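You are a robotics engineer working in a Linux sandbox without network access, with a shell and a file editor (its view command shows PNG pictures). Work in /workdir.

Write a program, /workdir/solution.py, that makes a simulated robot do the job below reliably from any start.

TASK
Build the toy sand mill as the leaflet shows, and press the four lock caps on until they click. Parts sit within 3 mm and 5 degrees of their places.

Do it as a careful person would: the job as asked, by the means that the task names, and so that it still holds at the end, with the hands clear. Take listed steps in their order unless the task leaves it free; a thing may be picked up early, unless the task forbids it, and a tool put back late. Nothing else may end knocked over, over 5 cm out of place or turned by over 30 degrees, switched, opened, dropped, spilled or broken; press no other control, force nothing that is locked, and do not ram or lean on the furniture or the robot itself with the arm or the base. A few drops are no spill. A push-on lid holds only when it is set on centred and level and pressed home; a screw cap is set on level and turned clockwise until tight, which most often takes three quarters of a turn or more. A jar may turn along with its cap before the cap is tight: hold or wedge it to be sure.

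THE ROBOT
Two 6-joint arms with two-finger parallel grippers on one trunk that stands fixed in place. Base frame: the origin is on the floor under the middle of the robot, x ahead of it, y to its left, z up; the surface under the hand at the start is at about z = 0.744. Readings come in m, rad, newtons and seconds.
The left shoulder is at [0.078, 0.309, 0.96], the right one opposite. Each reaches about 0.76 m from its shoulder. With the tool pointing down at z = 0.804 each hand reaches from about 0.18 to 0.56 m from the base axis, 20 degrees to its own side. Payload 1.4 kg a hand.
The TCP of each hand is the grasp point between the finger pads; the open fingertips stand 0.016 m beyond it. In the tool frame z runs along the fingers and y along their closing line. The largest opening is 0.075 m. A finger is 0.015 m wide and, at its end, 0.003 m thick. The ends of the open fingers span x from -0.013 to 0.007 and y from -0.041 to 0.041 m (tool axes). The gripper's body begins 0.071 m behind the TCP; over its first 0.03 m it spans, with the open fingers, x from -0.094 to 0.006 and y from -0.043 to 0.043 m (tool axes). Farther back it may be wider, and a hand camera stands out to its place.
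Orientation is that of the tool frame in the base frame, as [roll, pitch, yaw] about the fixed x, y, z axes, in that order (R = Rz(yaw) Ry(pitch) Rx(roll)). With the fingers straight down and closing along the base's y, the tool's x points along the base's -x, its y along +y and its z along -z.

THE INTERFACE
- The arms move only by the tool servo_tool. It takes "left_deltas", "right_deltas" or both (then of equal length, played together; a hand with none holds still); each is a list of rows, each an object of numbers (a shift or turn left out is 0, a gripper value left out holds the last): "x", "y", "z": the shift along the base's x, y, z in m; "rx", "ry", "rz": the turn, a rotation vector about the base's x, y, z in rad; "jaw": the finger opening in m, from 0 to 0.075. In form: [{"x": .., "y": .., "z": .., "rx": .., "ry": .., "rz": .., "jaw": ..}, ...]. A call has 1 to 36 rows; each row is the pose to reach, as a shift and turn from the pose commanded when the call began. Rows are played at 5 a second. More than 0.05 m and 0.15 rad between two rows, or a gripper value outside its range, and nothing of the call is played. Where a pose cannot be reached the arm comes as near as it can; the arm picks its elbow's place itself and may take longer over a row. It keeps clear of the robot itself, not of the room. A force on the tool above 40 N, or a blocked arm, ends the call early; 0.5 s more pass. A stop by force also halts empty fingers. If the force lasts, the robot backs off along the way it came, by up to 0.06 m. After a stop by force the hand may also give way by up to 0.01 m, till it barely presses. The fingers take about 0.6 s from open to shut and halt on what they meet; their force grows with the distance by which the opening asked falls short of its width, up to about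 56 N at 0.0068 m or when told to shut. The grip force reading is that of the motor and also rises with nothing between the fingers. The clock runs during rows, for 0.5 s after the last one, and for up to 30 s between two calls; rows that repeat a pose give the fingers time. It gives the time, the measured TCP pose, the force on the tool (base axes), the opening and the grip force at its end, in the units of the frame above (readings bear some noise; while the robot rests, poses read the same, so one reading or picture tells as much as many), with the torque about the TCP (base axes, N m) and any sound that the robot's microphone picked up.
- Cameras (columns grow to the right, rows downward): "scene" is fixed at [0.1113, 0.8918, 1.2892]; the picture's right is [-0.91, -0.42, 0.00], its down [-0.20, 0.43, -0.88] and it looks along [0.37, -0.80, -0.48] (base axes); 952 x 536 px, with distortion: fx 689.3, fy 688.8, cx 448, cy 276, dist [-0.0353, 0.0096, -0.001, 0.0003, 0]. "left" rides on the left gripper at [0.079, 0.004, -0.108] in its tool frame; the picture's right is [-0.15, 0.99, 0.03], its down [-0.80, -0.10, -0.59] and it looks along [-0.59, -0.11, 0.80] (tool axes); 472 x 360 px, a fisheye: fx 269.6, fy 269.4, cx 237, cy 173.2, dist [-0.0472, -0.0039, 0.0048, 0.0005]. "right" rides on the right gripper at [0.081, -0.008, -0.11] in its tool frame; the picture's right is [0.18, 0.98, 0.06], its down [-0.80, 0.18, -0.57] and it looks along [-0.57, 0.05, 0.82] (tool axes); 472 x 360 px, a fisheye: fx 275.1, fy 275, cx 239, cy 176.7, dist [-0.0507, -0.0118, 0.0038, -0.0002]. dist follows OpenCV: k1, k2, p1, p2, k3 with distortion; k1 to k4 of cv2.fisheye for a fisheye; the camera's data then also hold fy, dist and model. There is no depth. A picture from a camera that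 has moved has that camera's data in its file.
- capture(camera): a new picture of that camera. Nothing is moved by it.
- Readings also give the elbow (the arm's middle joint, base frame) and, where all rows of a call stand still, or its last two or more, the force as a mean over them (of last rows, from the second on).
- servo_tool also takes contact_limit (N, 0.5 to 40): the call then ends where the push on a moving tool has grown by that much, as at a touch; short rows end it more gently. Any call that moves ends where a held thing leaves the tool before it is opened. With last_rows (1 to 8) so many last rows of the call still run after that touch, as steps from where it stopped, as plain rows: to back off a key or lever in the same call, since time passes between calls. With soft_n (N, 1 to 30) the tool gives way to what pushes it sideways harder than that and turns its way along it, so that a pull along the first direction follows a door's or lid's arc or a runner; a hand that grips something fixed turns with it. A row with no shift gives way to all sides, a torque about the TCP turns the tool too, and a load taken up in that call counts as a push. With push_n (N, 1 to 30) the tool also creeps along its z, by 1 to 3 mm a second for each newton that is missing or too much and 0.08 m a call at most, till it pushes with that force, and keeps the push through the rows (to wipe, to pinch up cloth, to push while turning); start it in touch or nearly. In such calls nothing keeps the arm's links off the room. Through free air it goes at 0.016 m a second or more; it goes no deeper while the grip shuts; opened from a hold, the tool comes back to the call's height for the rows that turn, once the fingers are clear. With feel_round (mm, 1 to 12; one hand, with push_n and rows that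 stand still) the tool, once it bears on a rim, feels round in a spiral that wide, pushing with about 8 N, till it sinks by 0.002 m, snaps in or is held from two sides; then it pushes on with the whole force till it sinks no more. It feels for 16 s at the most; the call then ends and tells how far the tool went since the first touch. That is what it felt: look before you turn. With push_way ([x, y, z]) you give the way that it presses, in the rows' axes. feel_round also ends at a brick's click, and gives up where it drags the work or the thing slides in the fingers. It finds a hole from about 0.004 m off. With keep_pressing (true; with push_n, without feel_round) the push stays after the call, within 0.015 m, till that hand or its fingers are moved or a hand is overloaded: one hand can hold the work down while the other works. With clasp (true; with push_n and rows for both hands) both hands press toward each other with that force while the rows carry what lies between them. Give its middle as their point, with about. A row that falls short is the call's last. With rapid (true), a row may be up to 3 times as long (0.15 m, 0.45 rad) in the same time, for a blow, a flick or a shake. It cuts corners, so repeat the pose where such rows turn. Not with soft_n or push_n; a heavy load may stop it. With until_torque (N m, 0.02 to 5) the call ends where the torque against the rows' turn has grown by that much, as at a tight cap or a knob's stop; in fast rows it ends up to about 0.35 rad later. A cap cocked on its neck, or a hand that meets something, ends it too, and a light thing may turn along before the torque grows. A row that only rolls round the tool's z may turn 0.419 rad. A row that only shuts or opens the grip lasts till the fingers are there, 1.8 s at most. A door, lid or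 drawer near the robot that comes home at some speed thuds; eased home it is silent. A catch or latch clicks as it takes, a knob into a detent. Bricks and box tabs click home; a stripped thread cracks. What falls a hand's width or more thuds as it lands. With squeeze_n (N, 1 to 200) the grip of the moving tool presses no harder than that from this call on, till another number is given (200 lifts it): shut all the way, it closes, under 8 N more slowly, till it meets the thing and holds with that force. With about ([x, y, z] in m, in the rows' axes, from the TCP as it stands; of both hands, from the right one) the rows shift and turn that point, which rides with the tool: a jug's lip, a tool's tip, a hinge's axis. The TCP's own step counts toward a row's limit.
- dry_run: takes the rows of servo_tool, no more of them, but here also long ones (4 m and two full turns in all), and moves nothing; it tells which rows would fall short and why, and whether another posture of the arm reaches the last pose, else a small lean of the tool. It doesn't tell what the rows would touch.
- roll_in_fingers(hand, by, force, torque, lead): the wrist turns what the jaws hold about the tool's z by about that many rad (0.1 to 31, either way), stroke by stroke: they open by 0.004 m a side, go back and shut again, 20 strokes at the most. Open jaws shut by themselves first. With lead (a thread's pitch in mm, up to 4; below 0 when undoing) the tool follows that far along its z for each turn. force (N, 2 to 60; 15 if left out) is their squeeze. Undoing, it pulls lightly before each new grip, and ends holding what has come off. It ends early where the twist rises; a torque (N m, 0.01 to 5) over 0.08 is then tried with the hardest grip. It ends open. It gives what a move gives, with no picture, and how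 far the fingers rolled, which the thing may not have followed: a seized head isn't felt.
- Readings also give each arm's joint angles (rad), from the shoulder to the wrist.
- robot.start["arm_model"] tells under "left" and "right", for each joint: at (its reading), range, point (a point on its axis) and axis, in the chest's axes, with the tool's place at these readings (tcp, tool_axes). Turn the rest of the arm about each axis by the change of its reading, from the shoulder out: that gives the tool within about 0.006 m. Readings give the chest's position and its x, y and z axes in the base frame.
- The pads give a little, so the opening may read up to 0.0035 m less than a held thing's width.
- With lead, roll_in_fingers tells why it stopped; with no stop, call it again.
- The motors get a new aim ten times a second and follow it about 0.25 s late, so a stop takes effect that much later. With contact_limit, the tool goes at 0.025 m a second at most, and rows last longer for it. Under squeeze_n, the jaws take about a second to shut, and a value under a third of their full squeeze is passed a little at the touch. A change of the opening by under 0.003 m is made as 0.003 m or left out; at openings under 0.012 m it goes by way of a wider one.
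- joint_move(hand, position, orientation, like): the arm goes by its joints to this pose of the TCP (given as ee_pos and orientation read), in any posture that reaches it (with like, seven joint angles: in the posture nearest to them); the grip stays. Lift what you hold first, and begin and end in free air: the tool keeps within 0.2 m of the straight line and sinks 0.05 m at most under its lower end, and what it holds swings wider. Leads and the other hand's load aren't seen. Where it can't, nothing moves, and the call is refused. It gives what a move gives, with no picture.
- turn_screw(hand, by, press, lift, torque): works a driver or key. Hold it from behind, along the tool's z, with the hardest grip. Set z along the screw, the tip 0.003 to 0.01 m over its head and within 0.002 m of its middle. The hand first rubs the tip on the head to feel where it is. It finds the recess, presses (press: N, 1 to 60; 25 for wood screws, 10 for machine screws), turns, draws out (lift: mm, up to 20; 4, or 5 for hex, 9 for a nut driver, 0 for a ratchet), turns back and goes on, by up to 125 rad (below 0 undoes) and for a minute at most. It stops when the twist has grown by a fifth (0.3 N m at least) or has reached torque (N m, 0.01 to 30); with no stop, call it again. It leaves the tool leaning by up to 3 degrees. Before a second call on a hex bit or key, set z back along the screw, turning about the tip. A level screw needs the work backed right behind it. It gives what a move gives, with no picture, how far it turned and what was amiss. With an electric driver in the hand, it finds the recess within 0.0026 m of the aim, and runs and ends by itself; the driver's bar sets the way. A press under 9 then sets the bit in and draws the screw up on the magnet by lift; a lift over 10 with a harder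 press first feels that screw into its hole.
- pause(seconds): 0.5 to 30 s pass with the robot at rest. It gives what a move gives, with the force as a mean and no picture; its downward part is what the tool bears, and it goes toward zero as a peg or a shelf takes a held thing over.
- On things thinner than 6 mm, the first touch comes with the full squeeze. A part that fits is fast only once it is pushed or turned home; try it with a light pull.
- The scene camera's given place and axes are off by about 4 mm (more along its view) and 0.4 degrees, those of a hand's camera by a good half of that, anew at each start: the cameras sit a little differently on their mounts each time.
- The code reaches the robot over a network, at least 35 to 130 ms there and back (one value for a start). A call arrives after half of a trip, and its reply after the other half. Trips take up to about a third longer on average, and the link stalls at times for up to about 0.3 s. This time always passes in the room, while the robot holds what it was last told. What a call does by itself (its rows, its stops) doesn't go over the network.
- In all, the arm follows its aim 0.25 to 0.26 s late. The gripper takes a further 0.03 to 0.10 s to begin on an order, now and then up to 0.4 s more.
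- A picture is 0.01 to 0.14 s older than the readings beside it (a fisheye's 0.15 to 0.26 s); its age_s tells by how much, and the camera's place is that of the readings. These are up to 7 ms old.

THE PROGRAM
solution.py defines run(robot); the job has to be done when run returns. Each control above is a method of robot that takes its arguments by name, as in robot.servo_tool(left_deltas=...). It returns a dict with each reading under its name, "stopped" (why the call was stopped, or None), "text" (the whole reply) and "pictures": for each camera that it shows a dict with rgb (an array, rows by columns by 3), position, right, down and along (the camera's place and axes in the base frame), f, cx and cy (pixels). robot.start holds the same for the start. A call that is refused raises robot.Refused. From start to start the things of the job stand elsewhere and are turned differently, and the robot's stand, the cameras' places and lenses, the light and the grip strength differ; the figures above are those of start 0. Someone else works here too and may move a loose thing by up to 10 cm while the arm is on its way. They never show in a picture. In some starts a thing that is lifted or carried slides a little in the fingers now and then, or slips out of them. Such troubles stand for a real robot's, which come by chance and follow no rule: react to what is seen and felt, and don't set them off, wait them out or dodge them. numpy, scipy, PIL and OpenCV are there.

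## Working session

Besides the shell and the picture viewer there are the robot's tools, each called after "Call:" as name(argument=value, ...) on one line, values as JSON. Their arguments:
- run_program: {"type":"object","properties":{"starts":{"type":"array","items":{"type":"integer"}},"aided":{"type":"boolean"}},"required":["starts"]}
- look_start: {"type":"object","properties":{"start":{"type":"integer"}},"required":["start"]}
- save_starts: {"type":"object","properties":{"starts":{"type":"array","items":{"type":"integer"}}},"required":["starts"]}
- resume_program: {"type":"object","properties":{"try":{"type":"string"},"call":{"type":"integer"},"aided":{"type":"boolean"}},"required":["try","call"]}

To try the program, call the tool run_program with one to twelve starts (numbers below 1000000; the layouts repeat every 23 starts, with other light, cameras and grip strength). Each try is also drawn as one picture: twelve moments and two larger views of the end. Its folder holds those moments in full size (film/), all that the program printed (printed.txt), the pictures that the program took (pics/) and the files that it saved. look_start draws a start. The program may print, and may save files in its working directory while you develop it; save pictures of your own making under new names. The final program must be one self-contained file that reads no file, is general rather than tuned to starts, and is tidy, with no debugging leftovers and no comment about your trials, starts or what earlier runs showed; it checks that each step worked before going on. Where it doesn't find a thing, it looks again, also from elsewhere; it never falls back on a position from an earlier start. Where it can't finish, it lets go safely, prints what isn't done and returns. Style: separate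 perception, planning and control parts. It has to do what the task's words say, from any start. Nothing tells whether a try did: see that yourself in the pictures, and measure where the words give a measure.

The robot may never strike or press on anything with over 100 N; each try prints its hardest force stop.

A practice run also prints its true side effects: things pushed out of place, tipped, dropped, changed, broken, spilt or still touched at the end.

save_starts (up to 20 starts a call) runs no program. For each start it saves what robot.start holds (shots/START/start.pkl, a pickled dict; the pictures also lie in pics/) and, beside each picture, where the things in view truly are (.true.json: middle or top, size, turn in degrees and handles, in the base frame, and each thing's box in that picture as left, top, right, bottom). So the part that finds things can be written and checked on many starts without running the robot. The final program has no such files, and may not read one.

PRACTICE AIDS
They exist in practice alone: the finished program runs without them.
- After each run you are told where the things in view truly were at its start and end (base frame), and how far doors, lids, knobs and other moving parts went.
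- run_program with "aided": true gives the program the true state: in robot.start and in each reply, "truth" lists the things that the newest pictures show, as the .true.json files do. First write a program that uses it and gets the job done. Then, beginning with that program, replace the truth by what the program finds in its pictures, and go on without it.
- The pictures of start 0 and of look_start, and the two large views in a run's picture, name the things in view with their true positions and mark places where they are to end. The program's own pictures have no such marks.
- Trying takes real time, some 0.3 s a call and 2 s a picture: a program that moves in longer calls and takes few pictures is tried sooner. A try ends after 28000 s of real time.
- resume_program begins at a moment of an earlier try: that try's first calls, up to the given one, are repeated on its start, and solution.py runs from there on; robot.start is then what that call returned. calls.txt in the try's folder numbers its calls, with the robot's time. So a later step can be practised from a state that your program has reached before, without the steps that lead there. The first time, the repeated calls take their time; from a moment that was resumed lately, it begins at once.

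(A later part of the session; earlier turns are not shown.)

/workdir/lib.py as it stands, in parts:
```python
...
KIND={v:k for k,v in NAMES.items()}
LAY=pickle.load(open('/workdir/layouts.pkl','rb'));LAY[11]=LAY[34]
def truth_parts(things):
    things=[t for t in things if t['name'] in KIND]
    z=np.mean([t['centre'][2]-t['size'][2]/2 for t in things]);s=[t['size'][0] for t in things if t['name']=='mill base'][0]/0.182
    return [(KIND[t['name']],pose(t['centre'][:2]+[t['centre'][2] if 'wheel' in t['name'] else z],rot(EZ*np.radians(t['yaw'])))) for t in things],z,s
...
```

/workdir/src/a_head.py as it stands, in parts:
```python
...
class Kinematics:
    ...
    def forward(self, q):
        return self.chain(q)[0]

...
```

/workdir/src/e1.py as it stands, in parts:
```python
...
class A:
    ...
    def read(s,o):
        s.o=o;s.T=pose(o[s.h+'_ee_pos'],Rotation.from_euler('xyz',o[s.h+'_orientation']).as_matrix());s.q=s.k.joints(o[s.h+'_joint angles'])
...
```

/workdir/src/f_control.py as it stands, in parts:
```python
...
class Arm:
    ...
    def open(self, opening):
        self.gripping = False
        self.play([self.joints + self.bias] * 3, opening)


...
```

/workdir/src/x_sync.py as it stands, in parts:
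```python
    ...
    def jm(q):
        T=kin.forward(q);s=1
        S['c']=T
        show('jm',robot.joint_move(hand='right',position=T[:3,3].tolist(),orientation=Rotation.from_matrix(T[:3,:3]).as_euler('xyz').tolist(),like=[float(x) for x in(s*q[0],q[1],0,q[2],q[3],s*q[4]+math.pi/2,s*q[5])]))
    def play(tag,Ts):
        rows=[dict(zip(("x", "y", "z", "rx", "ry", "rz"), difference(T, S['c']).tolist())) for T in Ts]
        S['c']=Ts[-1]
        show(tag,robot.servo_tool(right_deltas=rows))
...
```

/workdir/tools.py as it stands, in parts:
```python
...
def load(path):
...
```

Call:
resume_program(try="035_start178", call=395)

```text
start 178: the program ran to its end; ended at 776 s after 23 calls; force stops 0; side effects: none; picture: runs/045_start178/film.png
truly, at the start (base frame, m): mill base middle [0.476, 0.057, 0.761], turned -162.0 degrees; short side frame middle [0.65, 0.143, 0.782], turned -3.0 degrees; short side frame middle [0.632, 0.206, 0.782], turned 12.0 degrees; big paddle wheel middle [0.476, -0.134, 0.782], turned 117.0 degrees; tall side frame middle [0.441, 0.264, 0.796], turned -118.0 degrees; tall side frame middle [0.623, 0.317, 0.796], turned -48.0 degrees; small paddle wheel middle [0.544, 0.447, 0.773], turned -26.0 degrees; top deck middle [0.666, 0.009, 0.759], turned -43.0 degrees; sand hopper middle [0.649, -0.235, 0.775], turned 5.0 degrees; hopper sieve middle [0.4, -0.371, 0.76], turned -68.0 degrees; lock cap middle [0.371, -0.245, 0.756], turned 31.0 degrees; lock cap middle [0.456, -0.229, 0.756], turned 177.0 degrees; lock cap middle [0.529, -0.391, 0.756], turned 65.0 degrees; lock cap middle [0.759, -0.116, 0.756], turned 163.0 degrees
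truly, at the end (base frame, m): mill base middle [0.475, 0.057, 0.761], turned -162.0 degrees; short side frame middle [0.485, 0.025, 0.793], turned 19.0 degrees; short side frame middle [0.464, 0.089, 0.793], turned 19.0 degrees; big paddle wheel middle [0.475, 0.057, 0.8], turned -162.0 degrees; tall side frame middle [0.464, 0.089, 0.862], turned -161.0 degrees; tall side frame middle [0.485, 0.025, 0.862], turned -161.0 degrees; small paddle wheel middle [0.475, 0.058, 0.865], turned 19.0 degrees; top deck middle [0.475, 0.057, 0.905], turned 19.0 degrees; sand hopper middle [0.649, -0.235, 0.775], turned 5.0 degrees; hopper sieve middle [0.4, -0.371, 0.76], turned -68.0 degrees; lock cap middle [0.5, 0.102, 0.909], turned 113.0 degrees; lock cap middle [0.521, 0.037, 0.909], turned -172.0 degrees; lock cap middle [0.449, 0.013, 0.909], turned 46.0 degrees; lock cap middle [0.716, -0.132, 0.756], turned 162.0 degrees; leaflet middle [0.874, 0.016, 0.881], turned -82.0 degrees
55.7] [0.7284, -0.1249, 0.8383] [-3.5, -0.8, -2.2] []
out 0.000 746.5 [ 272.4 1495.5  142.9  609.8   82.6   56.2] [0.7286, -0.1249, 0.8385] [-2.3, -1.0, -2.4] []
back 748.7 [ 272.7 1511.9   81.   653.7   82.7   56.3] [0.7272, -0.1251, 0.8457] [7.9, 1.3, 1.3] []
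out 0.001 749.9 [ 273.2 1479.4  173.1  600.1   81.    55.8] [0.7279, -0.1243, 0.8385] [-1.6, -0.2, -1.9] []
out 0.001 751.0 [ 273.6 1477.4  173.3  596.4   82.2   55.7] [0.7288, -0.1239, 0.8404] [-2.0, -0.1, -1.3] []
back 753.2 [ 273.  1486.5   80.3  652.1   82.9   56.3] [0.73, -0.1241, 0.8633] [9.6, 2.0, 3.4] []
out 0.002 754.4 [ 273.1 1476.6  182.7  594.6   82.2   55.9] [0.7281, -0.1245, 0.8374] [-2.2, -0.6, -1.7] []
out 0.002 755.5 [ 272.9 1474.6  183.3  590.9   82.1   56. ] [0.7289, -0.1244, 0.8391] [-1.4, -1.3, -1.4] []
back 757.7 [ 272.9 1486.8   80.   654.2   82.7   56.4] [0.7297, -0.1242, 0.8629] [8.5, 2.2, 2.8] []
out 0.003 758.4 [ 272.8 1469.6  121.5  626.6   82.9   56.1] [0.7312, -0.1239, 0.862] [-2.8, -0.5, 0.4] ['right hand out of reach, approached as far as the arm can: row 1 (row 1: the arm is stretched; short by 0.003 m and 0.0 rad)']
out 0.003 759.6 [ 272.7 1468.3  141.4  613.6   81.3   55.4] [0.7311, -0.1238, 0.8568] [-1.5, -0.7, -1.4] []
back 761.8 [ 272.4 1487.2   79.8  659.2   81.    55.4] [0.7289, -0.1246, 0.8619] [9.3, 3.6, 2.2] []
out 0.005 762.9 [ 272.8 1473.   151.7  606.    82.7   55.9] [0.7305, -0.1241, 0.8506] [-1.5, -1.5, -1.2] []
out 0.005 764.1 [ 272.4 1472.5  164.3  601.3   82.1   56.1] [0.7299, -0.1244, 0.8466] [-1.2, 0.2, -1.3] []
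back 766.2 [ 272.6 1486.9   79.7  659.9   81.9   55.6] [0.7287, -0.1246, 0.862] [8.9, 3.6, 3.5] []
out 0.008 767.0 [ 272.3 1476.3  164.   613.8   82.4   56. ] [0.7274, -0.1253, 0.8422] [-2.4, -0.2, -2.1] ['right hand out of reach, approached as far as the arm can: row 1 (row 1: the arm is stretched; short by 0.004 m and 0.0 rad)']
out 0.008 768.1 [ 272.6 1476.2  172.4  598.6   82.1   55.7] [0.7289, -0.1246, 0.8412] [-2.0, -0.8, -1.4] []
back 770.3 [ 272.3 1485.6   80.1  682.1   82.    55.6] [0.7249, -0.1259, 0.8591] [8.8, 1.6, 2.4] []
out 0.012 771.4 [ 272.6 1475.2  192.2  586.4   82.6   56.1] [0.7283, -0.1248, 0.8357] [-0.9, -0.5, -1.5] []
out 0.012 772.6 [ 272.5 1470.3  192.3  579.5   82.3   55.4] [0.7301, -0.1244, 0.8401] [-1.1, -0.2, -1.9] []
back 774.8 [ 272.3 1488.3   80.3  661.9   82.3   55.7] [0.7283, -0.125, 0.8605] [8.7, 3.1, 1.3] []
in 776.4 [ 271.6 1488.2   79.8  710.7   82.9   55.9] [0.7197, -0.128, 0.8531] [8.0, 3.0, 2.1] []
```

```bash
cd /workdir && for r in 036 037 038 039; do echo == $r; cat runs/${r}_start178/printed.txt | cut -c1-220 | head -30; done; python3 - <<'E'
import re
s=open('src/x_sync.py').read()
a=s.index("    q0=q+B")
s=s[:a]+'''    q0=q+B*(.24-q[2])-np.array([0,.3,0,0,0,0]);q0[3]=0.3
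    jm(q0+B*.2)
    play('straight',[kin.forward(q0)]*5)
    W=np.array([0,0,0,1.,0,0])
    play('nod',[kin.forward(q0+W*.13*i+B*max(0,i-3)*.1) for i in range(1,8)])
    play('stay',[S['c']]*3)
'''
open('src/x_sync.py','w').write(s)
E
cat src/a_head.py src/x_sync.py > solution.py
```

```text
== 036
time: 738.5
right_ee_pos: [0.7101, -0.1301, 0.7742]
right_orientation: [-3.121, 0.78, -2.948]
right_force: [9.0, 1.5, 1.3]
right_moment: [-0.02, 0.07, 0.02]
right_finger_gap: 0.0374
right_grip_force: 0.1
right_joint angles: [0.271, 1.616, 0.0, 0.084, 0.663, 1.646, 0.054]
right_elbow: [0.333, -0.2241, 0.9479]
right joints allow a turn about the tool's z of: [1.92, -2.094]
== 037
time: 741.0
right_ee_pos: [0.7127, -0.1266, 0.7687]
right_orientation: [-3.117, 0.798, -2.952]
right_force: [8.6, 1.4, 0.8]
right_moment: [-0.07, 0.06, 0.08]
right_finger_gap: 0.0374
right_grip_force: 0.1
right_joint angles: [0.276, 1.632, 0.0, 0.084, 0.632, 1.656, 0.059]
right_elbow: [0.333, -0.2231, 0.9439]
right joints allow a turn about the tool's z of: [1.92, -2.094]
== 038
time: 743.2
right_ee_pos: [0.7123, -0.129, 0.7648]
right_orientation: [-3.115, 0.792, -2.946]
right_force: [5.1, 0.6, 5.2]
right_moment: [0.06, 0.11, 0.07]
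right_finger_gap: 0.0374
right_grip_force: 0.1
right_joint angles: [0.272, 1.637, 0.0, 0.084, 0.632, 1.651, 0.054]
right_elbow: [0.333, -0.2241, 0.9419]
right joints allow a turn about the tool's z of: [1.92, -2.094]
== 039
time: 777.2
right_ee_pos: [0.6938, -0.142, 0.7586]
right_orientation: [-3.136, 0.691, -2.711]
right_force: [-4.0, -2.1, 18.6]
right_moment: [-0.05, -0.01, -0.02]
right_finger_gap: 0.0
right_grip_force: 42.0
right_joint angles: [0.222, 1.592, 0.0, 0.15, 0.719, 1.443, -0.162]
right_elbow: [0.337, -0.2371, 0.9549]
right hand out of reach, approached as far as the arm can: row 1 (row 1: the arm is stretched; short by 0.032 m and 0.07 rad)
right joints allow a turn about the tool's z of: [2.269, -1.92]
stops so far: 1
```

Call:
resume_program(try="035_start178", call=395)

```text
start 178: the program ran to its end; ended at 749 s after 4 calls; force stops 0; side effects: none; picture: runs/046_start178/film.png
truly, at the start (base frame, m): mill base middle [0.476, 0.057, 0.761], turned -162.0 degrees; short side frame middle [0.65, 0.143, 0.782], turned -3.0 degrees; short side frame middle [0.632, 0.206, 0.782], turned 12.0 degrees; big paddle wheel middle [0.476, -0.134, 0.782], turned 117.0 degrees; tall side frame middle [0.441, 0.264, 0.796], turned -118.0 degrees; tall side frame middle [0.623, 0.317, 0.796], turned -48.0 degrees; small paddle wheel middle [0.544, 0.447, 0.773], turned -26.0 degrees; top deck middle [0.666, 0.009, 0.759], turned -43.0 degrees; sand hopper middle [0.649, -0.235, 0.775], turned 5.0 degrees; hopper sieve middle [0.4, -0.371, 0.76], turned -68.0 degrees; lock cap middle [0.371, -0.245, 0.756], turned 31.0 degrees; lock cap middle [0.456, -0.229, 0.756], turned 177.0 degrees; lock cap middle [0.529, -0.391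, 0.756], turned 65.0 degrees; lock cap middle [0.759, -0.116, 0.756], turned 163.0 degrees
truly, at the end (base frame, m): mill base middle [0.475, 0.057, 0.761], turned -162.0 degrees; short side frame middle [0.485, 0.025, 0.793], turned 19.0 degrees; short side frame middle [0.464, 0.089, 0.793], turned 19.0 degrees; big paddle wheel middle [0.475, 0.057, 0.8], turned -162.0 degrees; tall side frame middle [0.464, 0.089, 0.862], turned -161.0 degrees; tall side frame middle [0.485, 0.025, 0.862], turned -161.0 degrees; small paddle wheel middle [0.475, 0.058, 0.865], turned 19.0 degrees; top deck middle [0.475, 0.057, 0.905], turned 19.0 degrees; sand hopper middle [0.649, -0.235, 0.775], turned 5.0 degrees; hopper sieve middle [0.4, -0.371, 0.76], turned -68.0 degrees; lock cap middle [0.5, 0.102, 0.909], turned 113.0 degrees; lock cap middle [0.521, 0.037, 0.909], turned -172.0 degrees; lock cap middle [0.449, 0.013, 0.909], turned 46.0 degrees; lock cap middle [0.716, -0.132, 0.756], turned 162.0 degrees; leaflet middle [0.874, 0.016, 0.881], turned -82.0 degrees
[ 272.8 1637.4   83.9  630.8   81.1   54.3] [5.1, 0.6, 5.2] [0.7123, -0.129, 0.7648]
jm 744.2 [ 272.6 1356.6   75.3  419.3   83.2   55.7] [0.7668, -0.1142, 1.0008] [7.7, 2.2, 5.7] []
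straight 745.8 [ 272.  1330.8  110.1  375.6   82.2   55.5] [0.7695, -0.1137, 1.0129] [-2.9, -0.7, -1.3] []
nod 747.7 [ 271.2 1134.4  568.5 1001.2   81.2   53.3] [0.6141, -0.1575, 0.8628] [5.5, 1.2, -0.8] []
stay 748.9 [ 270.5 1134.   570.8 1018.1   79.5   53.2] [0.6098, -0.1588, 0.8613] [6.7, 1.7, 0.2] []
```

```bash
cd /workdir && cat t15.py; cat t106.py; cat lib.py | head -60; sed -n 278,312p src/e_plan.py; nproc
```

```text
from lib import *
def mkworld(l,dx=0,dy=0):
    st=pickle.load(open(f'shots/0/start.pkl','rb'));w=World(st)
    w.advance({h:Posture(w.arms[h].kin.joints(st),np.zeros(6),0.075,False) for h in HANDS})
    parts,z,s=truth_parts(LAY[l]);w.x[w.size_index]=s-1;w.x[w.table.index[2]]=z-0.742
    for k,T in parts: w.lay([p for p in w.parts if p.kind==k and not p.known][0],shifted(T,[dx,dy,0]))
    P=np.array([w.where(p)[:2,3] for p in w.parts]);lo,hi=P.min(0)-0.05,P.max(0)+0.03
    g=np.array(list(itertools.product(np.arange(lo[0],hi[0],0.03),np.arange(lo[1],hi[1],0.03))))
    if os.environ.get('BOX'): return w,np.c_[g,np.minimum(g-lo,hi-g).min(1)-0.015]
    E=ConvexHull(np.vstack([apply(T,p.shape.corners)[:,:2] for p,T in w.scene()])).equations
    return w,np.c_[g,-(g@E[:,:2].T+E[:,2]).max(1)+0.04,-(g@E[:,:2].T+E[:,2]).max(1)]
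def desc(m,T):
    tl=lambda t:round(np.degrees(np.arctan2(-t[2,0],-t[2,2])));a,b=tl(T@m.hold.T),tl(m.goal@m.hold.seated)
    return '%s:%s%d%s%s%s(%.0f)'%(m.part.kind[:2],m.hand[0].upper(),a,'/%d'%b if abs(a-b)>5 else '','p%d'%m.hold.cost if m.hold.cost else '',{'fit':'','relay':'>','slide':'~'}[m.action],m.cost)
def simulate(w,spots,upto=None):
    seats=leaflet(w.base);F=Foreman(w,seats,spots);out=[]
    for seat in seats:
        for k in range(14):
            m=F.next_move(seat,False)
            if m is None: out.append(seat.kind+':NONE');break
            out.append(desc(m,w.where(m.part)))
            if m.action=='fit': break
            g=m.goal
            if m.action=='relay' and g[2,2]>0.45 and m.part.kind in ROUND: g=pose(g[:3,3])
            w.lay(m.part,g)
        p=m.part if m and m.action=='fit' else [p for p in F.loose() if p.kind==seat.kind][0]
        w.attach(p,w.base,seat.nominal(w));p.built=True;seat.part=p
    return out
if __name__=='__main__':
  for l in map(int,sys.argv[2:]) if sys.argv[2:] else range(23):
    w,spots=mkworld(l,float(sys.argv[1]));t=time.time();out=simulate(w,spots)
    print(l,'%.0fs'%(time.time()-t),' '.join(out),flush=True)
from lib import *
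np.set_printoptions(precision=3,suppress=True,linewidth=200)
for d in sorted(glob.glob('runs/02[34]*')+glob.glob('runs/033*')):
    if not os.path.exists(d+'/log.pkl'): continue
    L=loadq(d+'/log.pkl');m={h:min((o[h+'_joint angles'][3],i) for i,(n,kw,o) in enumerate(L) if h+'_joint angles' in o) for h in HANDS}
    print(d[5:],m,[(i,o['stopped'][:60]) for i,(n,kw,o) in enumerate(L) if o.get('stopped')],[i for i,(n,kw,o) in enumerate(L) if 'out of reach' in o.get('text','')])
import os
os.environ['OMP_NUM_THREADS']=os.environ['OPENBLAS_NUM_THREADS']='1'
from tools import *
import time
for f in sorted(glob.glob(os.environ.get('SRC','/workdir/src')+'/[a-h]_*.py')):
    if 'dev' not in f: exec(compile(open(f).read(),f,'exec'))
def heading(T): return math.atan2(T[1, 0], T[0, 0])
KIND={v:k for k,v in NAMES.items()}
LAY=pickle.load(open('/workdir/layouts.pkl','rb'));LAY[11]=LAY[34]
def truth_parts(things):
    things=[t for t in things if t['name'] in KIND]
    z=np.mean([t['centre'][2]-t['size'][2]/2 for t in things]);s=[t['size'][0] for t in things if t['name']=='mill base'][0]/0.182
    return [(KIND[t['name']],pose(t['centre'][:2]+[t['centre'][2] if 'wheel' in t['name'] else z],rot(EZ*np.radians(t['yaw'])))) for t in things],z,s
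def compare(w,lay):
    parts,z,s=truth_parts(LAY[lay%23]);A=[];B=[];Y=[]
    for p in w.known():
        T=w.where(p);t=min((t for k,t in parts if k==p.kind),key=lambda t:np.linalg.norm(t[:3,3]-T[:3,3]))
        A.append(complex(*T[:2,3]));B.append(complex(*t[:2,3]));Y.append(0 if p.kind in ROUND else np.degrees(wrap(heading(T)-heading(t),np.pi)))
    A,B=np.array(A),np.array(B);c=np.polyfit(A,B,1);e=np.abs(np.polyval(c,A)-B)*1000
    return 'missing %s dz %.1f ds %.4f gauge %.1fmm %.4f worst %.1f mm (%s) yaw %.1f'%([p.kind for p in w.parts if not p.known],(w.table_height-z)*1000,w.scale-s,np.abs((A-B).mean())*1000,abs(c[0]),e.max(),w.known()[e.argmax()].kind,np.abs(Y).max())
def overlay(w,pic,k=2):
    now=w.postures;w.postures=pic.postures;cam,th=w.view(pic);w.postures=now
    B=[(kd,inverse(pic.camera)@cam@T if kd in KIT else T,s) for kd,T,s in w.bodies(th)]
    return draw(pic,B,k)
def draw(pic,B,k=2):
    ol=Outline(pic,B,range(len(B)));im=cv2.resize(pic.rgb,None,fx=k,fy=k,interpolation=cv2.INTER_CUBIC)
    for p in ol.pixel: cv2.circle(im,tuple(((p+.5)*k*16-8).astype(int).tolist()),14,(0,255,255),-1,cv2.LINE_AA,4)
    return im
class Replay:
    """Feeds logged replies to a checkpointed builder."""
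    def __init__(s,run,call):
        import pickle
        exec(open('/workdir/src/x_dbg.py').read(),globals());globals()['DBG']=sys.stdout
        s.dir=glob.glob(f'/workdir/runs/{run}')[0];s.L=loadq(s.dir+'/log.pkl');s.b=load_checkpoint(f'{s.dir}/ck/{call}.pkl');s.n=call;s.w=s.b.world
    def next(s):
        while True:
            s.n+=1;n,kw,o=s.L[s.n]
            if n=='capture': d=o['pictures'][kw['camera']];return Picture(kw['camera'],dict(d,rgb=cv2.imdecode(d['rgb'],1)),s.w.postures)
            for h in HANDS:
                if 'jaw' in kw.get(h+'_deltas',[{}])[0]: s.b.rig.arms[h].gripping=kw[h+'_deltas'][0]['jaw']==0
            s.b.rig.read(o)
    def part(s,kind): return [p for p in s.w.parts if p.kind==kind]
def load_case(path):
    class U(pickle.Unpickler):
        def persistent_load(self, k): return SHAPES[k[1:]] if k[0] == 'S' else globals()[k[1:]]
    return U(open(path, 'rb')).load()
def dbg(*a): print(*a)
Part.faint=False
    RELAY_COST, DRAG = 2.0, 0.05
    RIGHTING = {"cap": (0, 12, 25, 90), "hopper": (0, 12, 95), "sieve": (0, 40, 60)}

    def __init__(self, world, part, scene):
        self.world, self.part, self.T = world, part, world.where(part)
        self.others = Obstacles(world, [(other, T) for other, T in scene if other is not part])
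        self.own = Obstacles(world, [(part, np.eye(4))])
        self.rooms, self.fitting = {}, {}
        if part.holder in HANDS:
            T = inverse(part.node.guess().T)
            hold = Hold(T, world.postures[part.holder].gap + PAD_GIVE, 0.0, EZ, T)
            self.hands, self.options, self.fitting[T.tobytes()] = [part.holder], [hold], True
        else:
            self.hands, self.options = HANDS, holds(part.kind, self.T[2, :3], world.scale)

    @property
    def upright(self):
        return lean_of(self.part.kind, self.T) < 0.4

    @property
    def astray(self):
        return not self.upright or apart(self.T, self.world.resting(self.part, self.T)) > 0.005

    def effort(self, hand, tools, weight=1.0):
        """The cost of reaching a stack of tool poses from above. It grows near limits, with odd tilts, near earlier
        mishaps, and as the arm stretches, which makes fine moves unsure."""
        arm = self.world.arms[hand]
        q = arm.true_joints(tools)
        slack = np.minimum(arm.slack(tools), arm.slack(pose(0.025 * weight * EZ) @ tools) + 0.02)
        tilt = np.degrees(np.arctan2(-tools[..., 2, 0], -tools[..., 2, 2]))
        cost = (np.maximum(0.35 - slack, 0) / 0.2) ** 2 + weight * ((tilt - 20) / 22) ** 2 + 0.1 * q[..., 5] ** 2
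        cost += 0.5 * q[..., 4] ** 2 + 2 * np.maximum(q[..., 2] - 2.3, 0) + 0.4 * np.maximum(1.3 - q[..., 2], 0)
        cost += (0.2 + weight) * (np.maximum(1.05 - q[..., 2], 0) / 0.3) ** 2 + 5 * np.maximum(0.7 - q[..., 2], 0)
        for T in self.part.mishaps[hand]:
            cost += 1.5 * np.exp(-(np.square(tools - T) / np.square([0.5, 0.5, 0.5, 0.08])).sum((-1, -2)))
2
```

```bash
cd /workdir && grep -n "class ArmModel" -A95 src/d_world.py; grep -n "LOW\|nearest(\|slack(" src/[a-h]_*.py
```

```text
49:class ArmModel:
50-    """Where the tool truly is for given joint readings: offsets, sag and backlash in the joints, a shift of the tool
51-    as far as the joints allow it, and a wandering rest in both."""
52-
53-    TERMS = np.array([[0.025, 0.015, 0.015, 0.06, 0.05, 0.06],      # offset
54-                      [0.004, 0.006, 0.006, 0.006, 0.006, 0.003],   # gain
55-                      [0, 0.0015, 0.0015, 0.002, 0.002, 0],         # sag per N m
56-                      [0, 0.002, 0.002, 0.002, 0.002, 0],           # backlash taken up by weight
57-                      [0.002, 0.0015, 0.0015, 0.002, 0.002, 0.002]])  # backlash taken up by friction
58-    WANDER = np.array([0.0013, 0.0012, 0.0015, 0.002, 0.002, 0.002, 0.0002, 0.0002, 0.0001])
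59-    ASTRAY = np.array([0.01] * 6 + [0.007, 0.007, 0.004])
60-    MASSES = np.array([1.5, 1.0, 0.47, 0.4, 0.7])
61-
62-    def __init__(self, world, kinematics, mount):
63-        self.world, self.kin = world, kinematics
64-        self.terms, self.wander = world.allot(self.TERMS.ravel()), world.allot(self.WANDER)
65-        self.shift = world.allot([0.04, 0.02, 0.02])
66-        self.stand = Node(world, pose(kinematics.origin), [0.003, 0.003, 0.003, 0.012, 0.015, 0])
67-        self.flange = Node(world, np.eye(4), [0.0015, 0.001, 0.002, 0.004, 0.004, 0])
68-        self.mount = Node(world, mount, [0.002] * 3 + [0.004] * 3)
69-
70-    def anchor(self, q):
71-        """Take in that with these readings the fingertips are within some millimetres of where they are read."""
72-        tool, P = self.tool(q), self.world.P
73-        slopes = adjoint(pose(-tool.T[:3, 3]))[:3] @ tool.slopes
74-        P -= P @ slopes.T @ np.linalg.solve(slopes @ P @ slopes.T + 0.007 ** 2 * np.eye(3), slopes @ P)
75-
76-    def drift(self, q, travel):
77-        """What the model doesn't explain changes as the joints travel, and is largest at full stretch."""
78-        kept = np.exp(-np.r_[travel, [travel[2]] * 3] / 0.12 - min(travel.max() / 0.04, 0.1))
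79-        size = self.WANDER * np.r_[np.ones(6), [1 + 35 * max(0.85 - q[2], 0)] * 3]
80-        x, P = self.world.x, self.world.P
81-        x[self.wander] *= kept
82-        P[self.wander] *= kept[:, None]
83-        P[:, self.wander] *= kept
84-        P[self.wander, self.wander] += (1 - kept ** 2) * size ** 2
85-
86-    def weight_torques(self, q):
87-        _, points, axes = self.kin.chain(q)
88-        centres = np.vstack([(points[1:5] + points[2:]) / 2, points[5] + 0.08 * axes[5]])
89-        moments = np.array([self.MASSES[max(j - 1, 0):] @ (centres[max(j - 1, 0):] - points[j]) for j in range(6)])
90-        return 9.81 * (moments[:, 0] * axes[:, 1] - moments[:, 1] * axes[:, 0])
91-
92-    def corrected(self, q, lag):
93-        """The true joint angles, and their slopes by the state."""
94-        torques, J = self.weight_torques(q), self.kin.jacobian(q)
95-        features = np.r_[np.ones(6), q - [0, 0.4, 1.4, 1, 0, 0], torques - [0, 6, 5, 0, 0, 0],
96-                         np.tanh(torques / [1, 0.3, 0.3, 0.08, 0.08, 1]), lag]
97-        slopes = np.zeros((6, len(self.world.x)))
98-        slopes[:, self.terms], slopes[:, self.wander[:6]] = np.tile(np.eye(6), len(self.TERMS)) * features, np.eye(6)
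99-        slopes[:, self.shift] = np.linalg.solve(J.T @ J + 0.028 ** 2 * np.eye(6), J[:3].T)
100-        return q + slopes @ self.world.x, slopes
101-
102-    def footing(self):
103-        return self.stand.guess() @ pose(-self.kin.origin)
104-
105-    def tool(self, q, lag=np.zeros(6)):
106-        q, slopes = self.corrected(q, lag)
107-        T, points, axes = self.kin.chain(q)
108-        slopes = np.vstack([np.cross(points, axes).T, axes.T]) @ slopes
109-        slopes[:3, self.wander[6:]] = np.eye(3)
110-        return self.footing() @ Guess(shifted(T, self.world.x[self.wander[6:]]), slopes) @ self.flange.guess()
111-
112-    def true_joints(self, T):
113-        """The true joint angles for one tool pose or a stack of them."""
114-        return self.kin.inverse(inverse(self.footing().T) @ T @ inverse(self.flange.guess().T))
115-
116-    def slack(self, T):
117-        """Distance from the joints' limits, which hold for the readings too, at a tool pose or a stack of them."""
118-        read = self.true_joints(pose(-self.world.x[self.shift]) @ T) - self.world.x[self.terms[:6]]
119-        return np.minimum(self.kin.slack(self.true_joints(T)), self.kin.slack(read))
120-
121-    def joints_for(self, T, lag=np.zeros(6)):
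122-        """Joint readings for a true tool pose, or for the nearest one that the arm reaches."""
123-        q = self.kin.nearest(T)
124-        for _ in range(3):
125-            q = self.kin.nearest(moved(T, difference(self.kin.forward(q), self.tool(q, lag).T)))
126-        return q
127-
128-
129-class Part:
130-    """A part of the kit. Its holder is None on the table, a hand's name, or the part that it sits on.
131-    Its mishaps are the tool poses at which handling it went wrong. It is faint once it has been overlooked."""
132-
133-    def __init__(self, kind, node):
134-        self.kind, self.node, self.shape = kind, node, SHAPES[kind]
135-        self.holder, self.known, self.built = None, False, kind == "base"
136-        self.mishaps, self.votes, self.faint = {hand: [] for hand in HANDS}, 0, False
137-
138-    def play(self):
139-        """How far it may have moved unnoticed."""
140-        if self.holder in HANDS:
141-            return np.array([0.0015, 0.0005, 0.0015, 0.02, 0.04, 0.02])
142-        if self.holder is None:
143-            lean = 0.04 if self.kind in WHEELS else 0.002
144-            return np.array([0.002, 0.002, 0.0001, lean, lean, 0.03])
src/a_head.py:99:    LOW = np.array([-1.9, -1.0, 0.36, -1.535, -1.535, -2.059])
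src/a_head.py:157:        bend = np.arccos(np.clip(cos_bend, -1, math.cos(self.LOW[2] + self.FORE_BEND)))
src/a_head.py:162:    def slack(self, q):
src/a_head.py:164:        return np.minimum(q - self.LOW, self.HIGH - q).min(-1)
src/a_head.py:166:    def nearest(self, T, margin=0.05):
src/a_head.py:170:        for step in (0.03, 0.001) if self.slack(q) < margin else ():
src/a_head.py:175:            best = np.minimum(self.slack(options), margin).argmax()
src/a_head.py:177:        return np.clip(q, self.LOW, self.HIGH)
src/d_world.py:116:    def slack(self, T):
src/d_world.py:119:        return np.minimum(self.kin.slack(self.true_joints(T)), self.kin.slack(read))
src/d_world.py:123:        q = self.kin.nearest(T)
src/d_world.py:125:            q = self.kin.nearest(moved(T, difference(self.kin.forward(q), self.tool(q, lag).T)))
src/e_plan.py:139:            way.append(arm.kin.nearest(T))
src/e_plan.py:168:        if (T[0, 3] > 0.2 and T[2, 3] > obstacles.table + min(distance, 0.12) and arm.slack(T) > 0.15
src/e_plan.py:306:        slack = np.minimum(arm.slack(tools), arm.slack(pose(0.025 * weight * EZ) @ tools) + 0.02)
src/f_control.py:47:        for aim in np.clip(aims, self.kin.LOW, self.kin.HIGH):
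src/f_control.py:128:        if self.kin.slack(q) < 0.03 or np.abs(q - self.joints).max() > 0.3:
```

```bash
cd /workdir && for L in 0.36 0.45 0.5; do rm -rf /tmp/s$L; cp -r src /tmp/s$L; sed -i "s/-1.0, 0.36, -1.535/-1.0, $L, -1.535/" /tmp/s$L/a_head.py; done
(for L in 0.36 0.45; do echo LOW $L; SRC=/tmp/s$L timeout 270 python3 t15.py 0.0 5 8 11 16 17 18; done > /tmp/o1.txt 2>&1 &
for L in 0.5; do echo LOW $L; SRC=/tmp/s$L timeout 270 python3 t15.py 0.0 5 8 11 16 17 18; done > /tmp/o2.txt 2>&1; timeout 200 python3 t106.py | cut -c1-160 > /tmp/o3.txt; wait); cat /tmp/o1.txt /tmp/o2.txt /tmp/o3.txt
```

```text
LOW 0.36
5 38s ba:L20~(1) sh:L20(0) sh:L38p2(4) bi:R10>(4) bi:L20(1) ta:L20p2(3) ta:L20(2) sm:R20>(4) sm:L20(1) de:L20(0) ca:L20(1) ca:L30(1) ca:R50(3) ca:R38(2) ho:L20(0) si:L38(1)
8 12s sh:L10(1) sh:L30p2>(3) sh:L20(0) bi:R50p14>(10) bi:L10(1) ta:L20(0) ta:L20(1) sm:R45p8>(7) sm:L20(1) de:R30(0) ca:L30(1) ca:R30(1) ca:R20(1) ca:R30(1) ho:L20(0) si:R45(2)
11 16s ta:R38p2>(5) sh:R45p2>(4) sh:R30(0) sh:R68p12>(12) sh:R20(0) bi:R60>(7) bi:R20(1) ta:R20(0) ta:R20(0) sm:R30p8>(6) sm:R20(1) de:R30(0) ca:R30(1) ca:R38(2) ca:R20(1) ca:R20(1) ho:R30(1) si:R30(1)
16 44s ba:R30~(3) de:R0p14~(10) sh:L20>(3) sh:R30(0) sh:L20>(3) sh:R30(0) bi:R30(2) ta:L45p2(5) ta:L30p2(3) sm:L20>(6) sm:R30(3) de:R50>(6) de:R38(1) ca:R30(1) ca:R30(1) ca:R38(2) ca:R45(3) ho:R38(1) si:R38(2)
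17 20s ca:R0p14~(12) sh:L30(1) sh:L38(1) bi:R20(2) ta:L20(1) ta:L30p2>(3) ta:L20(0) sm:L20(1) de:R50(3) ca:R30(1) ca:R30(1) ca:L38(2) ca:R50(4) ho:R38(1) si:R38(2)
18 17s sh:L30(1) sh:L30p2(3) bi:L20(1) ta:L20p2(3) ta:L45p2>(4) ta:L20(0) sm:R38>(5) sm:L20(2) de:R38(2) ca:L38(2) ca:R38(2) ca:R38(2) ca:R20>(3) ca:L30(1) ho:L30(0) si:R45(2)
LOW 0.45
5 43s ba:L20~(1) sh:L20(0) sh:L38p2(4) bi:R10>(4) bi:L20(1) ta:L20p2(3) ta:L20(3) sm:R20>(4) sm:L20(1) de:L20(0) ca:L20(1) ca:L30(1) ca:R50(3) ca:R38(2) ho:L20(0) si:L38(1)
8 13s sh:L10(1) sh:L30p2>(3) sh:L20(0) bi:R50p14>(10) bi:L10(1) ta:L20(0) ta:L20(1) sm:R45p8>(7) sm:L20(1) de:R30(0) ca:L30(1) ca:R30(1) ca:R20(1) ca:R30(1) ho:L20(0) si:R45(2)
11 17s ta:R38p2>(5) sh:R45p2>(4) sh:R30(0) sh:R72p12>(13) sh:R20(0) bi:R60>(7) bi:R20(1) ta:R20(0) ta:R20(0) sm:R30p8>(6) sm:R20(1) de:R30(0) ca:R30(1) ca:R38(2) ca:R20(1) ca:R20(1) ho:R30(1) si:R30(1)
16 48s ba:R30~(3) de:R0p14~(10) sh:L20>(3) sh:R30(0) sh:L20>(3) sh:R30(0) bi:R30(2) ta:L45p2(5) ta:L30p2(3) sm:L20>(6) sm:R30(3) de:R50>(6) de:R38(1) ca:R30(1) ca:R30(1) ca:R38(2) ca:R45(3) ho:R38(1) si:R38(2)
17 21s ca:R0p14~(13) sh:L30(1) sh:L38(1) bi:R20(2) ta:L20(1) ta:L30p2>(3) ta:L20(0) sm:L20(1) de:R50(3) ca:R30(1) ca:R30(1) ca:L38(2) ca:R50(4) ho:R38(1) si:R38(2)
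18 18s sh:L30(1) sh:L30p2(3) bi:L20(1) ta:L20p2(3) ta:L45p2>(4) ta:L20(0) sm:R38>(5) sm:L20(2) de:R38(2) ca:L38(2) ca:R38(2) ca:R38(2) ca:R20>(3) ca:L30(1) ho:L30(0) si:R45(2)
LOW 0.5
5 40s ba:L20~(1) sh:L20(0) sh:L38p2(4) bi:R10>(4) bi:L20(1) ta:L20p2(3) ta:L30p2(3) sm:R20>(4) sm:L20(1) de:L20(0) ca:L20(1) ca:L30(1) ca:R50(3) ca:R38(2) ho:L20(0) si:L38(1)
8 13s sh:L10(1) sh:L30p2>(3) sh:L20(0) bi:R55p14>(10) bi:L10(1) ta:L20(0) ta:L20(1) sm:R45p8>(7) sm:L20(1) de:R30(0) ca:L30(1) ca:R30(1) ca:R20(1) ca:R30(1) ho:L20(0) si:R45(2)
11 17s ta:R38p2>(5) sh:R45p2>(4) sh:R30(0) sh:R72p12>(13) sh:R20(0) bi:R64>(8) bi:R20(1) ta:R20(0) ta:R20(0) sm:R30p8>(6) sm:R20(1) de:R30(0) ca:R30(1) ca:R38(2) ca:R20(1) ca:R20(1) ho:R30(1) si:R30(1)
16 44s ba:R30~(3) de:R0p14~(10) sh:L20>(3) sh:R30(0) sh:L20>(3) sh:R30(0) bi:R30(2) ta:L45p2(5) ta:L30p2(3) sm:L20>(6) sm:R30(3) de:R50>(6) de:R38(1) ca:R30(1) ca:R30(1) ca:R38(2) ca:R45(3) ho:R38(1) si:R38(2)
17 20s ca:R0p14~(13) sh:L30(1) sh:L38(1) bi:R30(2) ta:L20(1) ta:L30p2>(3) ta:L20(0) sm:L20(1) de:R50(4) ca:R30(1) ca:R30(1) ca:L38(2) ca:R50(4) ho:R38(1) si:R38(2)
18 18s sh:L30(1) sh:L30p2(3) bi:L20(1) ta:L20p2(3) ta:L45p2>(4) ta:L20(0) sm:R38>(6) sm:L20(2) de:R38(2) ca:L38(2) ca:R38(2) ca:R38(2) ca:R20>(3) ca:L30(1) ho:L30(0) si:R45(2)
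023_start143 {'left': (0.536, 149), 'right': (0.443, 359)} [] []
023_start144 {'left': (0.983, 168), 'right': (0.583, 275)} [] []
023_start145 {'left': (0.63, 50), 'right': (1.161, 0)} [] []
023_start146 {'left': (0.866, 369), 'right': (0.668, 337)} [] []
023_start147 {'left': (0.63, 241), 'right': (0.379, 318)} [] []
023_start148 {'left': (0.41, 478), 'right': (0.574, 320)} [] []
023_start149 {'left': (1.265, 0), 'right': (0.836, 296)} [] []
023_start150 {'left': (0.508, 49), 'right': (0.782, 442)} [] []
023_start151 {'left': (0.78, 255), 'right': (1.395, 0)} [] [285]
023_start152 {'left': (0.429, 275), 'right': (0.96, 306)} [] []
023_start153 {'left': (0.552, 61), 'right': (0.688, 230)} [] []
023_start154 {'left': (0.916, 192), 'right': (0.368, 534)} [] []
024_start150 {'left': (0.511, 48), 'right': (0.799, 197)} [] []
024_start155 {'left': (0.838, 280), 'right': (0.494, 389)} [] []
024_start156 {'left': (0.777, 225), 'right': (0.302, 369)} [] []
024_start157 {'left': (0.513, 25), 'right': (0.48, 427)} [] []
024_start158 {'left': (0.665, 120), 'right': (0.74, 346)} [] []
024_start159 {'left': (0.75, 390), 'right': (0.902, 200)} [] []
024_start160 {'left': (0.782, 149), 'right': (0.941, 205)} [] []
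024_start161 {'left': (0.668, 209), 'right': (0.51, 382)} [] []
024_start162 {'left': (0.771, 25), 'right': (0.461, 432)} [] []
024_start163 {'left': (0.442, 63), 'right': (1.382, 37)} [] [32]
024_start164 {'left': (0.857, 333), 'right': (0.668, 271)} [] []
024_start165 {'left': (0.576, 80), 'right': (1.26, 0)} [(319, 'stopped in row 7 (left hand): the held thing left the tool; ')] []
033_start1002 {'left': (0.833, 122), 'right': (1.299, 0)} [] []
033_start1030 {'left': (0.815, 219), 'right': (0.524, 349)} [] []
033_start1036 {'left': (0.782, 26), 'right': (0.421, 303)} [] []
033_start1048 {'left': (0.827, 122), 'right': (1.339, 0)} [(338, 'stopped in row 9 (left hand): the held thing left the tool; ')] []
033_start1057 {'left': (0.784, 123), 'right': (0.958, 185)} [] []
033_start1083 {'left': (0.41, 403), 'right': (0.757, 314)} [] []
033_start1088 {'left': (0.592, 48), 'right': (1.682, 17)} [] []
033_start1097 {'left': (0.819, 367), 'right': (0.384, 581)} [] []
033_start1098 {'left': (0.808, 261), 'right': (0.607, 233)} [] []
033_start1134 {'left': (0.522, 49), 'right': (1.674, 17)} [] []
033_start1147 {'left': (0.911, 480), 'right': (0.735, 441)} [] []
033_start163 {'left': (0.44, 201), 'right': (0.764, 334)} [] []
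```

```bash
cd /workdir && cat > t110.py <<'E'
from lib import *
import json
for l in (8,11,16,17):
    ref=[t for t in LAY[l] if t['name'] in KIND]
    far=lambda th:max(min(np.hypot(t['centre'][0]-0.058,t['centre'][1]-y) for y in(.31,-.31)) for t in th if t['name'] in KIND)
    out=[]
    for d in glob.glob('shots/*'):
        n=int(d.split('/')[1])
        if n%23!=l: continue
        th=[]
        for f in glob.glob(d+'/**/*.true.json',recursive=True):
            j=json.load(open(f));th+=j if isinstance(j,list) else j.get('things',[])
        out.append((n,round(far(th)*1000),round(truth_parts(th)[1]*1000)))
    print(l,round(far(ref)*1000),round(truth_parts(ref)[1]*1000),sorted(out))
E
python3 t110.py; for L in 0.46; do rm -rf /tmp/s$L; cp -r src /tmp/s$L; sed -i "s/-1.0, 0.36, -1.535/-1.0, $L, -1.535/" /tmp/s$L/a_head.py; done
(for dx in 0.008 0.016; do echo LOW .36 dx $dx; SRC=/tmp/s0.36 timeout 270 python3 t15.py $dx 8 11 16 17; done > /tmp/o1.txt 2>&1 &
for dx in 0.008 0.016; do echo LOW .46 dx $dx; SRC=/tmp/s0.46 timeout 270 python3 t15.py $dx 8 11 16 17; done > /tmp/o2.txt 2>&1; wait); cat /tmp/o1.txt /tmp/o2.txt
```

```text
8 692 742 [(8, 692, 742), (1020, 692, 742), (1043, 692, 742), (1066, 692, 742), (1089, 692, 742), (1112, 692, 742), (1135, 692, 742), (1158, 692, 742)]
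11 761 735 [(11, 761, 735), (34, 761, 735), (57, 761, 735), (80, 761, 735), (1023, 761, 735), (1046, 761, 735), (1069, 761, 735), (1092, 761, 735), (1115, 761, 735), (1138, 761, 735)]
16 737 731 [(16, 737, 731), (39, 737, 731), (62, 737, 731), (1005, 737, 731), (1028, 737, 731), (1051, 737, 731), (1074, 737, 731), (1097, 737, 731), (1120, 737, 731), (1143, 737, 731)]
17 727 748 [(17, 727, 748), (40, 727, 748), (1006, 727, 748), (1029, 727, 748), (1052, 727, 748), (1075, 727, 748), (1098, 727, 748), (1121, 727, 748), (1144, 727, 748)]
LOW .36 dx 0.008
8 15s sh:L10(1) sh:L30p2>(3) sh:L20(0) bi:R55p14>(10) bi:L10(1) ta:L20(0) ta:L20(0) sm:R45p8>(7) sm:L20(1) de:R30(0) ca:L30(1) ca:R30(1) ca:R20(1) ca:R30(1) ho:L20(0) si:R45(2)
11 18s ta:R38p2>(5) sh:R45p2>(4) sh:R30(0) sh:R72p12>(14) sh:R30(0) bi:R64>(8) bi:R20(1) ta:R20(0) ta:R20(1) sm:R30p8>(6) sm:R20(1) de:R30(0) ca:R30(1) ca:R38(2) ca:R20(1) ca:R20(1) ho:R30(1) si:R30(1)
16 49s ba:R30~(3) de:R0p14~(11) sh:L20>(3) sh:R30(1) sh:L20>(3) sh:R30(0) bi:R30(2) ta:L45p2(5) ta:L30p2(3) sm:L20>(6) sm:R30(3) de:R50>(7) de:R38(1) ca:R30(1) ca:R30(1) ca:R38(2) ca:R45(3) ho:R38(1) si:R38(2)
17 22s ca:R0p16~(16) sh:L30(1) sh:L38(1) bi:R30(2) ta:L20(1) ta:L30p2>(3) ta:L20(0) sm:L20(1) de:R50(4) ca:R30(1) ca:R30(1) ca:L38(2) ca:R50(4) ho:R38(1) si:R38(2)
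LOW .36 dx 0.016
8 16s sh:L10(1) sh:L30p2>(4) sh:L20(0) bi:R55p14>(10) bi:L10(1) ta:L20(0) ta:L20(0) sm:R45p8>(7) sm:L20(1) de:R30(0) ca:L30(1) ca:R30(2) ca:R20(1) ca:R30(1) ho:L20(0) si:R45(2)
11 18s ta:R38p2>(5) sh:R45p2>(4) sh:R30(1) short:NONE bi:R64>(9) bi:R20(1) ta:R20(0) ta:R20(1) sm:R30p8>(7) sm:R20(2) de:R30(0) ca:R30(1) ca:R38(2) ca:R20(1) ca:R20(1) ho:R30(1) si:R30(1)
16 49s ba:R30~(3) de:R0p15~(14) sh:L20>(4) sh:R38(1) sh:L20>(3) sh:R30(1) bi:R30(2) ta:L45p2(5) ta:L30p2(4) sm:L20>(6) sm:R30(4) de:R55>(9) de:R38(1) ca:R30(1) ca:R30(1) ca:R45(3) ca:R45(3) ho:R38(1) si:R38(2)
17 22s ca:R0p16~(18) sh:L30(1) sh:L38(1) bi:R30(2) ta:L20(1) ta:L30p2>(3) ta:L20(0) sm:L20(2) de:R55(5) ca:R30(1) ca:R30(1) ca:L38(2) ca:R50(6) ho:R38(1) si:R38(2)
LOW .46 dx 0.008
8 15s sh:L10(1) sh:L30p2>(3) sh:L20(0) bi:R55p14>(10) bi:L10(1) ta:L20(0) ta:L20(0) sm:R45p8>(7) sm:L20(1) de:R30(0) ca:L30(1) ca:R30(1) ca:R20(1) ca:R30(1) ho:L20(0) si:R45(2)
11 17s ta:R38p2>(5) sh:R45p2>(4) sh:R30(0) sh:R72p12>(15) sh:R30(0) bi:R64>(8) bi:R20(1) ta:R20(0) ta:R20(1) sm:R30p8>(6) sm:R20(1) de:R30(0) ca:R30(1) ca:R38(2) ca:R20(1) ca:R20(1) ho:R30(1) si:R30(1)
16 50s ba:R30~(3) de:R0p14~(12) sh:L20>(3) sh:R30(1) sh:L20>(3) sh:R30(0) bi:R30(2) ta:L45p2(5) ta:L30p2(3) sm:L20>(6) sm:R30(3) de:R55>(9) de:R38(1) ca:R30(1) ca:R30(1) ca:R38(2) ca:R45(3) ho:R38(1) si:R38(2)
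17 22s ca:R0p16~(16) sh:L30(1) sh:L38(1) bi:R30(2) ta:L20(1) ta:L30p2>(3) ta:L20(0) sm:L20(1) de:R50(5) ca:R30(1) ca:R30(1) ca:L38(2) ca:R50(4) ho:R38(1) si:R38(2)
LOW .46 dx 0.016
8 16s sh:L10(1) sh:L30p2>(4) sh:L20(0) bi:R55p14>(10) bi:L10(1) ta:L20(0) ta:L20(0) sm:R45p8>(7) sm:L20(1) de:R30(0) ca:L30(1) ca:R30(2) ca:R20(1) ca:R30(1) ho:L20(0) si:R45(2)
11 18s ta:R38p2>(6) sh:R45p2>(4) sh:R30(1) short:NONE bi:R64>(10) bi:R20(1) ta:R20(0) ta:R20(2) sm:R30p8>(7) sm:R20(2) de:R30(0) ca:R30(1) ca:R38(2) ca:R20(1) ca:R20(1) ho:R30(1) si:R30(1)
16 50s ba:R30~(3) de:R0p15~(14) sh:L20>(4) sh:R38(1) sh:L20>(3) sh:R30(1) bi:R30(2) ta:L45p2(5) ta:L30p2(4) sm:L20>(6) sm:R30(4) de:R55>(9) de:R38(1) ca:R30(1) ca:R30(1) ca:R45(3) ca:R45(3) ho:R38(1) si:R38(2)
17 23s ca:R0p16~(19) sh:L30(1) sh:L38(1) bi:R30(2) ta:L20(1) ta:L30p2>(3) ta:L20(0) sm:L20(2) de:R55(6) ca:R30(1) ca:R30(1) ca:L38(2) ca:R50(7) ho:R38(1) si:R38(2)
```

```bash
cd /workdir && cat src/x_dbg.py | head -70; ls runs/024_start156/ck | tail -3; ls -d runs/*/ck | wc -l
```

```text
np.set_printoptions(precision=1, suppress=True, linewidth=200)
def dbg(*a): print(*a, flush=True, file=DBG)
def dbg_picture(rig, pic, watched):
    w = rig.world; now = w.postures; w.postures = pic.postures; cam, th = w.view(pic); w.postures = now
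    B = [(kd, inverse(pic.camera) @ cam @ T if kd in KIT else T, s) for kd, T, s in w.bodies(th)]
    ol = Outline(pic, B, range(len(B))); k = 2; im = cv2.resize(pic.rgb, None, fx=k, fy=k, interpolation=cv2.INTER_CUBIC)
    for p in ol.pixel: cv2.circle(im, tuple(((p + .5) * k * 16 - 8).astype(int).tolist()), 12, (0, 255, 255), -1, cv2.LINE_AA, 4)
    rig.npic = getattr(rig, 'npic', 0) + 1; os.makedirs('o', exist_ok=True)
    if pic.name == 'scene' and watched:
        im = cv2.getRectSubPix(im, (944, 720), tuple(map(float, 2 * pic.locate(w.where(watched[0])[None, :3, 3])[0])))
    cv2.imwrite('o/%03d.jpg' % rig.npic, im[:, :, ::-1], [1, 85])
    dbg('      pic', rig.npic, pic.name, ' '.join('%s %d/%.2f' % (p.kind, *pic.matches.get(p, (0, 0))) for p in dict.fromkeys(watched)))
def dbg_move(b, m):
    t = b.world.where(m.part) @ m.hold.T
    dbg('MOVE', m.part.kind, m.hand, 'tilt %.0f' % np.degrees(np.arctan2(-t[2, 0], -t[2, 2])), 'width %.0f' % (m.hold.width * 1000), m.action, 'cost %.1f' % m.cost, b.world.where(m.part)[:3, 3] * 1000, '->', m.goal[:3, 3] * 1000, 'call', b.rig.robot.n - 1, 'wall %.0f cpu %.0f' % (time.time() - b.rig.robot.t0, time.process_time()))
def dbg_truth(b, part):
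    th = b.rig.robot.out.get('truth')
    if not th: return
    base = [t for t in th if t['name'] == 'mill base']; c = b.world.where(part)[:3, 3]
    own = sorted((t for t in th if t['name'] == NAMES[part.kind]), key=lambda t: np.linalg.norm(t['centre'][:2] - c[:2]))
    if base and own:
        B = pose(base[0]['centre'][:2] + [base[0]['foot_top_z'][0]], rot(EZ * np.radians(base[0]['yaw']))); t = own[0]
        dbg('   TRUTH', apply(inverse(B), t['centre']) * 1000 / b.world.scale, 'z', (np.array(t['foot_top_z']) - B[2, 3]) * 1000 / b.world.scale, 'yaw', wrap(t['yaw'] - base[0]['yaw'], 180), 'tilt', t['tilt'], 'base', base[0]['centre'], base[0]['yaw'])
def dbg_checkpoint(b):
    r = b.rig.robot; b.rig.robot = None; os.makedirs('ck', exist_ok=True)
    class P(pickle.Pickler):
        def persistent_id(self, o):
            if isinstance(o, Shape): return 'S' + [k for k, v in SHAPES.items() if v is o][0]
            if isinstance(o, type) and globals().get(o.__name__) is o: return 'C' + o.__name__
    with open('ck/%d.pkl' % (r.n - 1), 'wb') as f: P(f).dump(b)
    b.rig.robot = r
def load_checkpoint(path):
    class U(pickle.Unpickler):
        def persistent_load(self, k): return SHAPES[k[1:]] if k[0] == 'S' else globals()[k[1:]]
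    b = U(open(path, 'rb')).load(); b.world.rng = np.random.default_rng(0); return b
def dbg_true(b, part):
    own = sorted((t for t in b.rig.robot.out.get('truth') or [] if t['name'] == NAMES[part.kind]), key=lambda t: np.linalg.norm(t['centre'] - b.world.middle(part)))
    return [(t['centre'], t['tilt']) for t in own[:1]]
496.pkl
73.pkl
96.pkl
128
```

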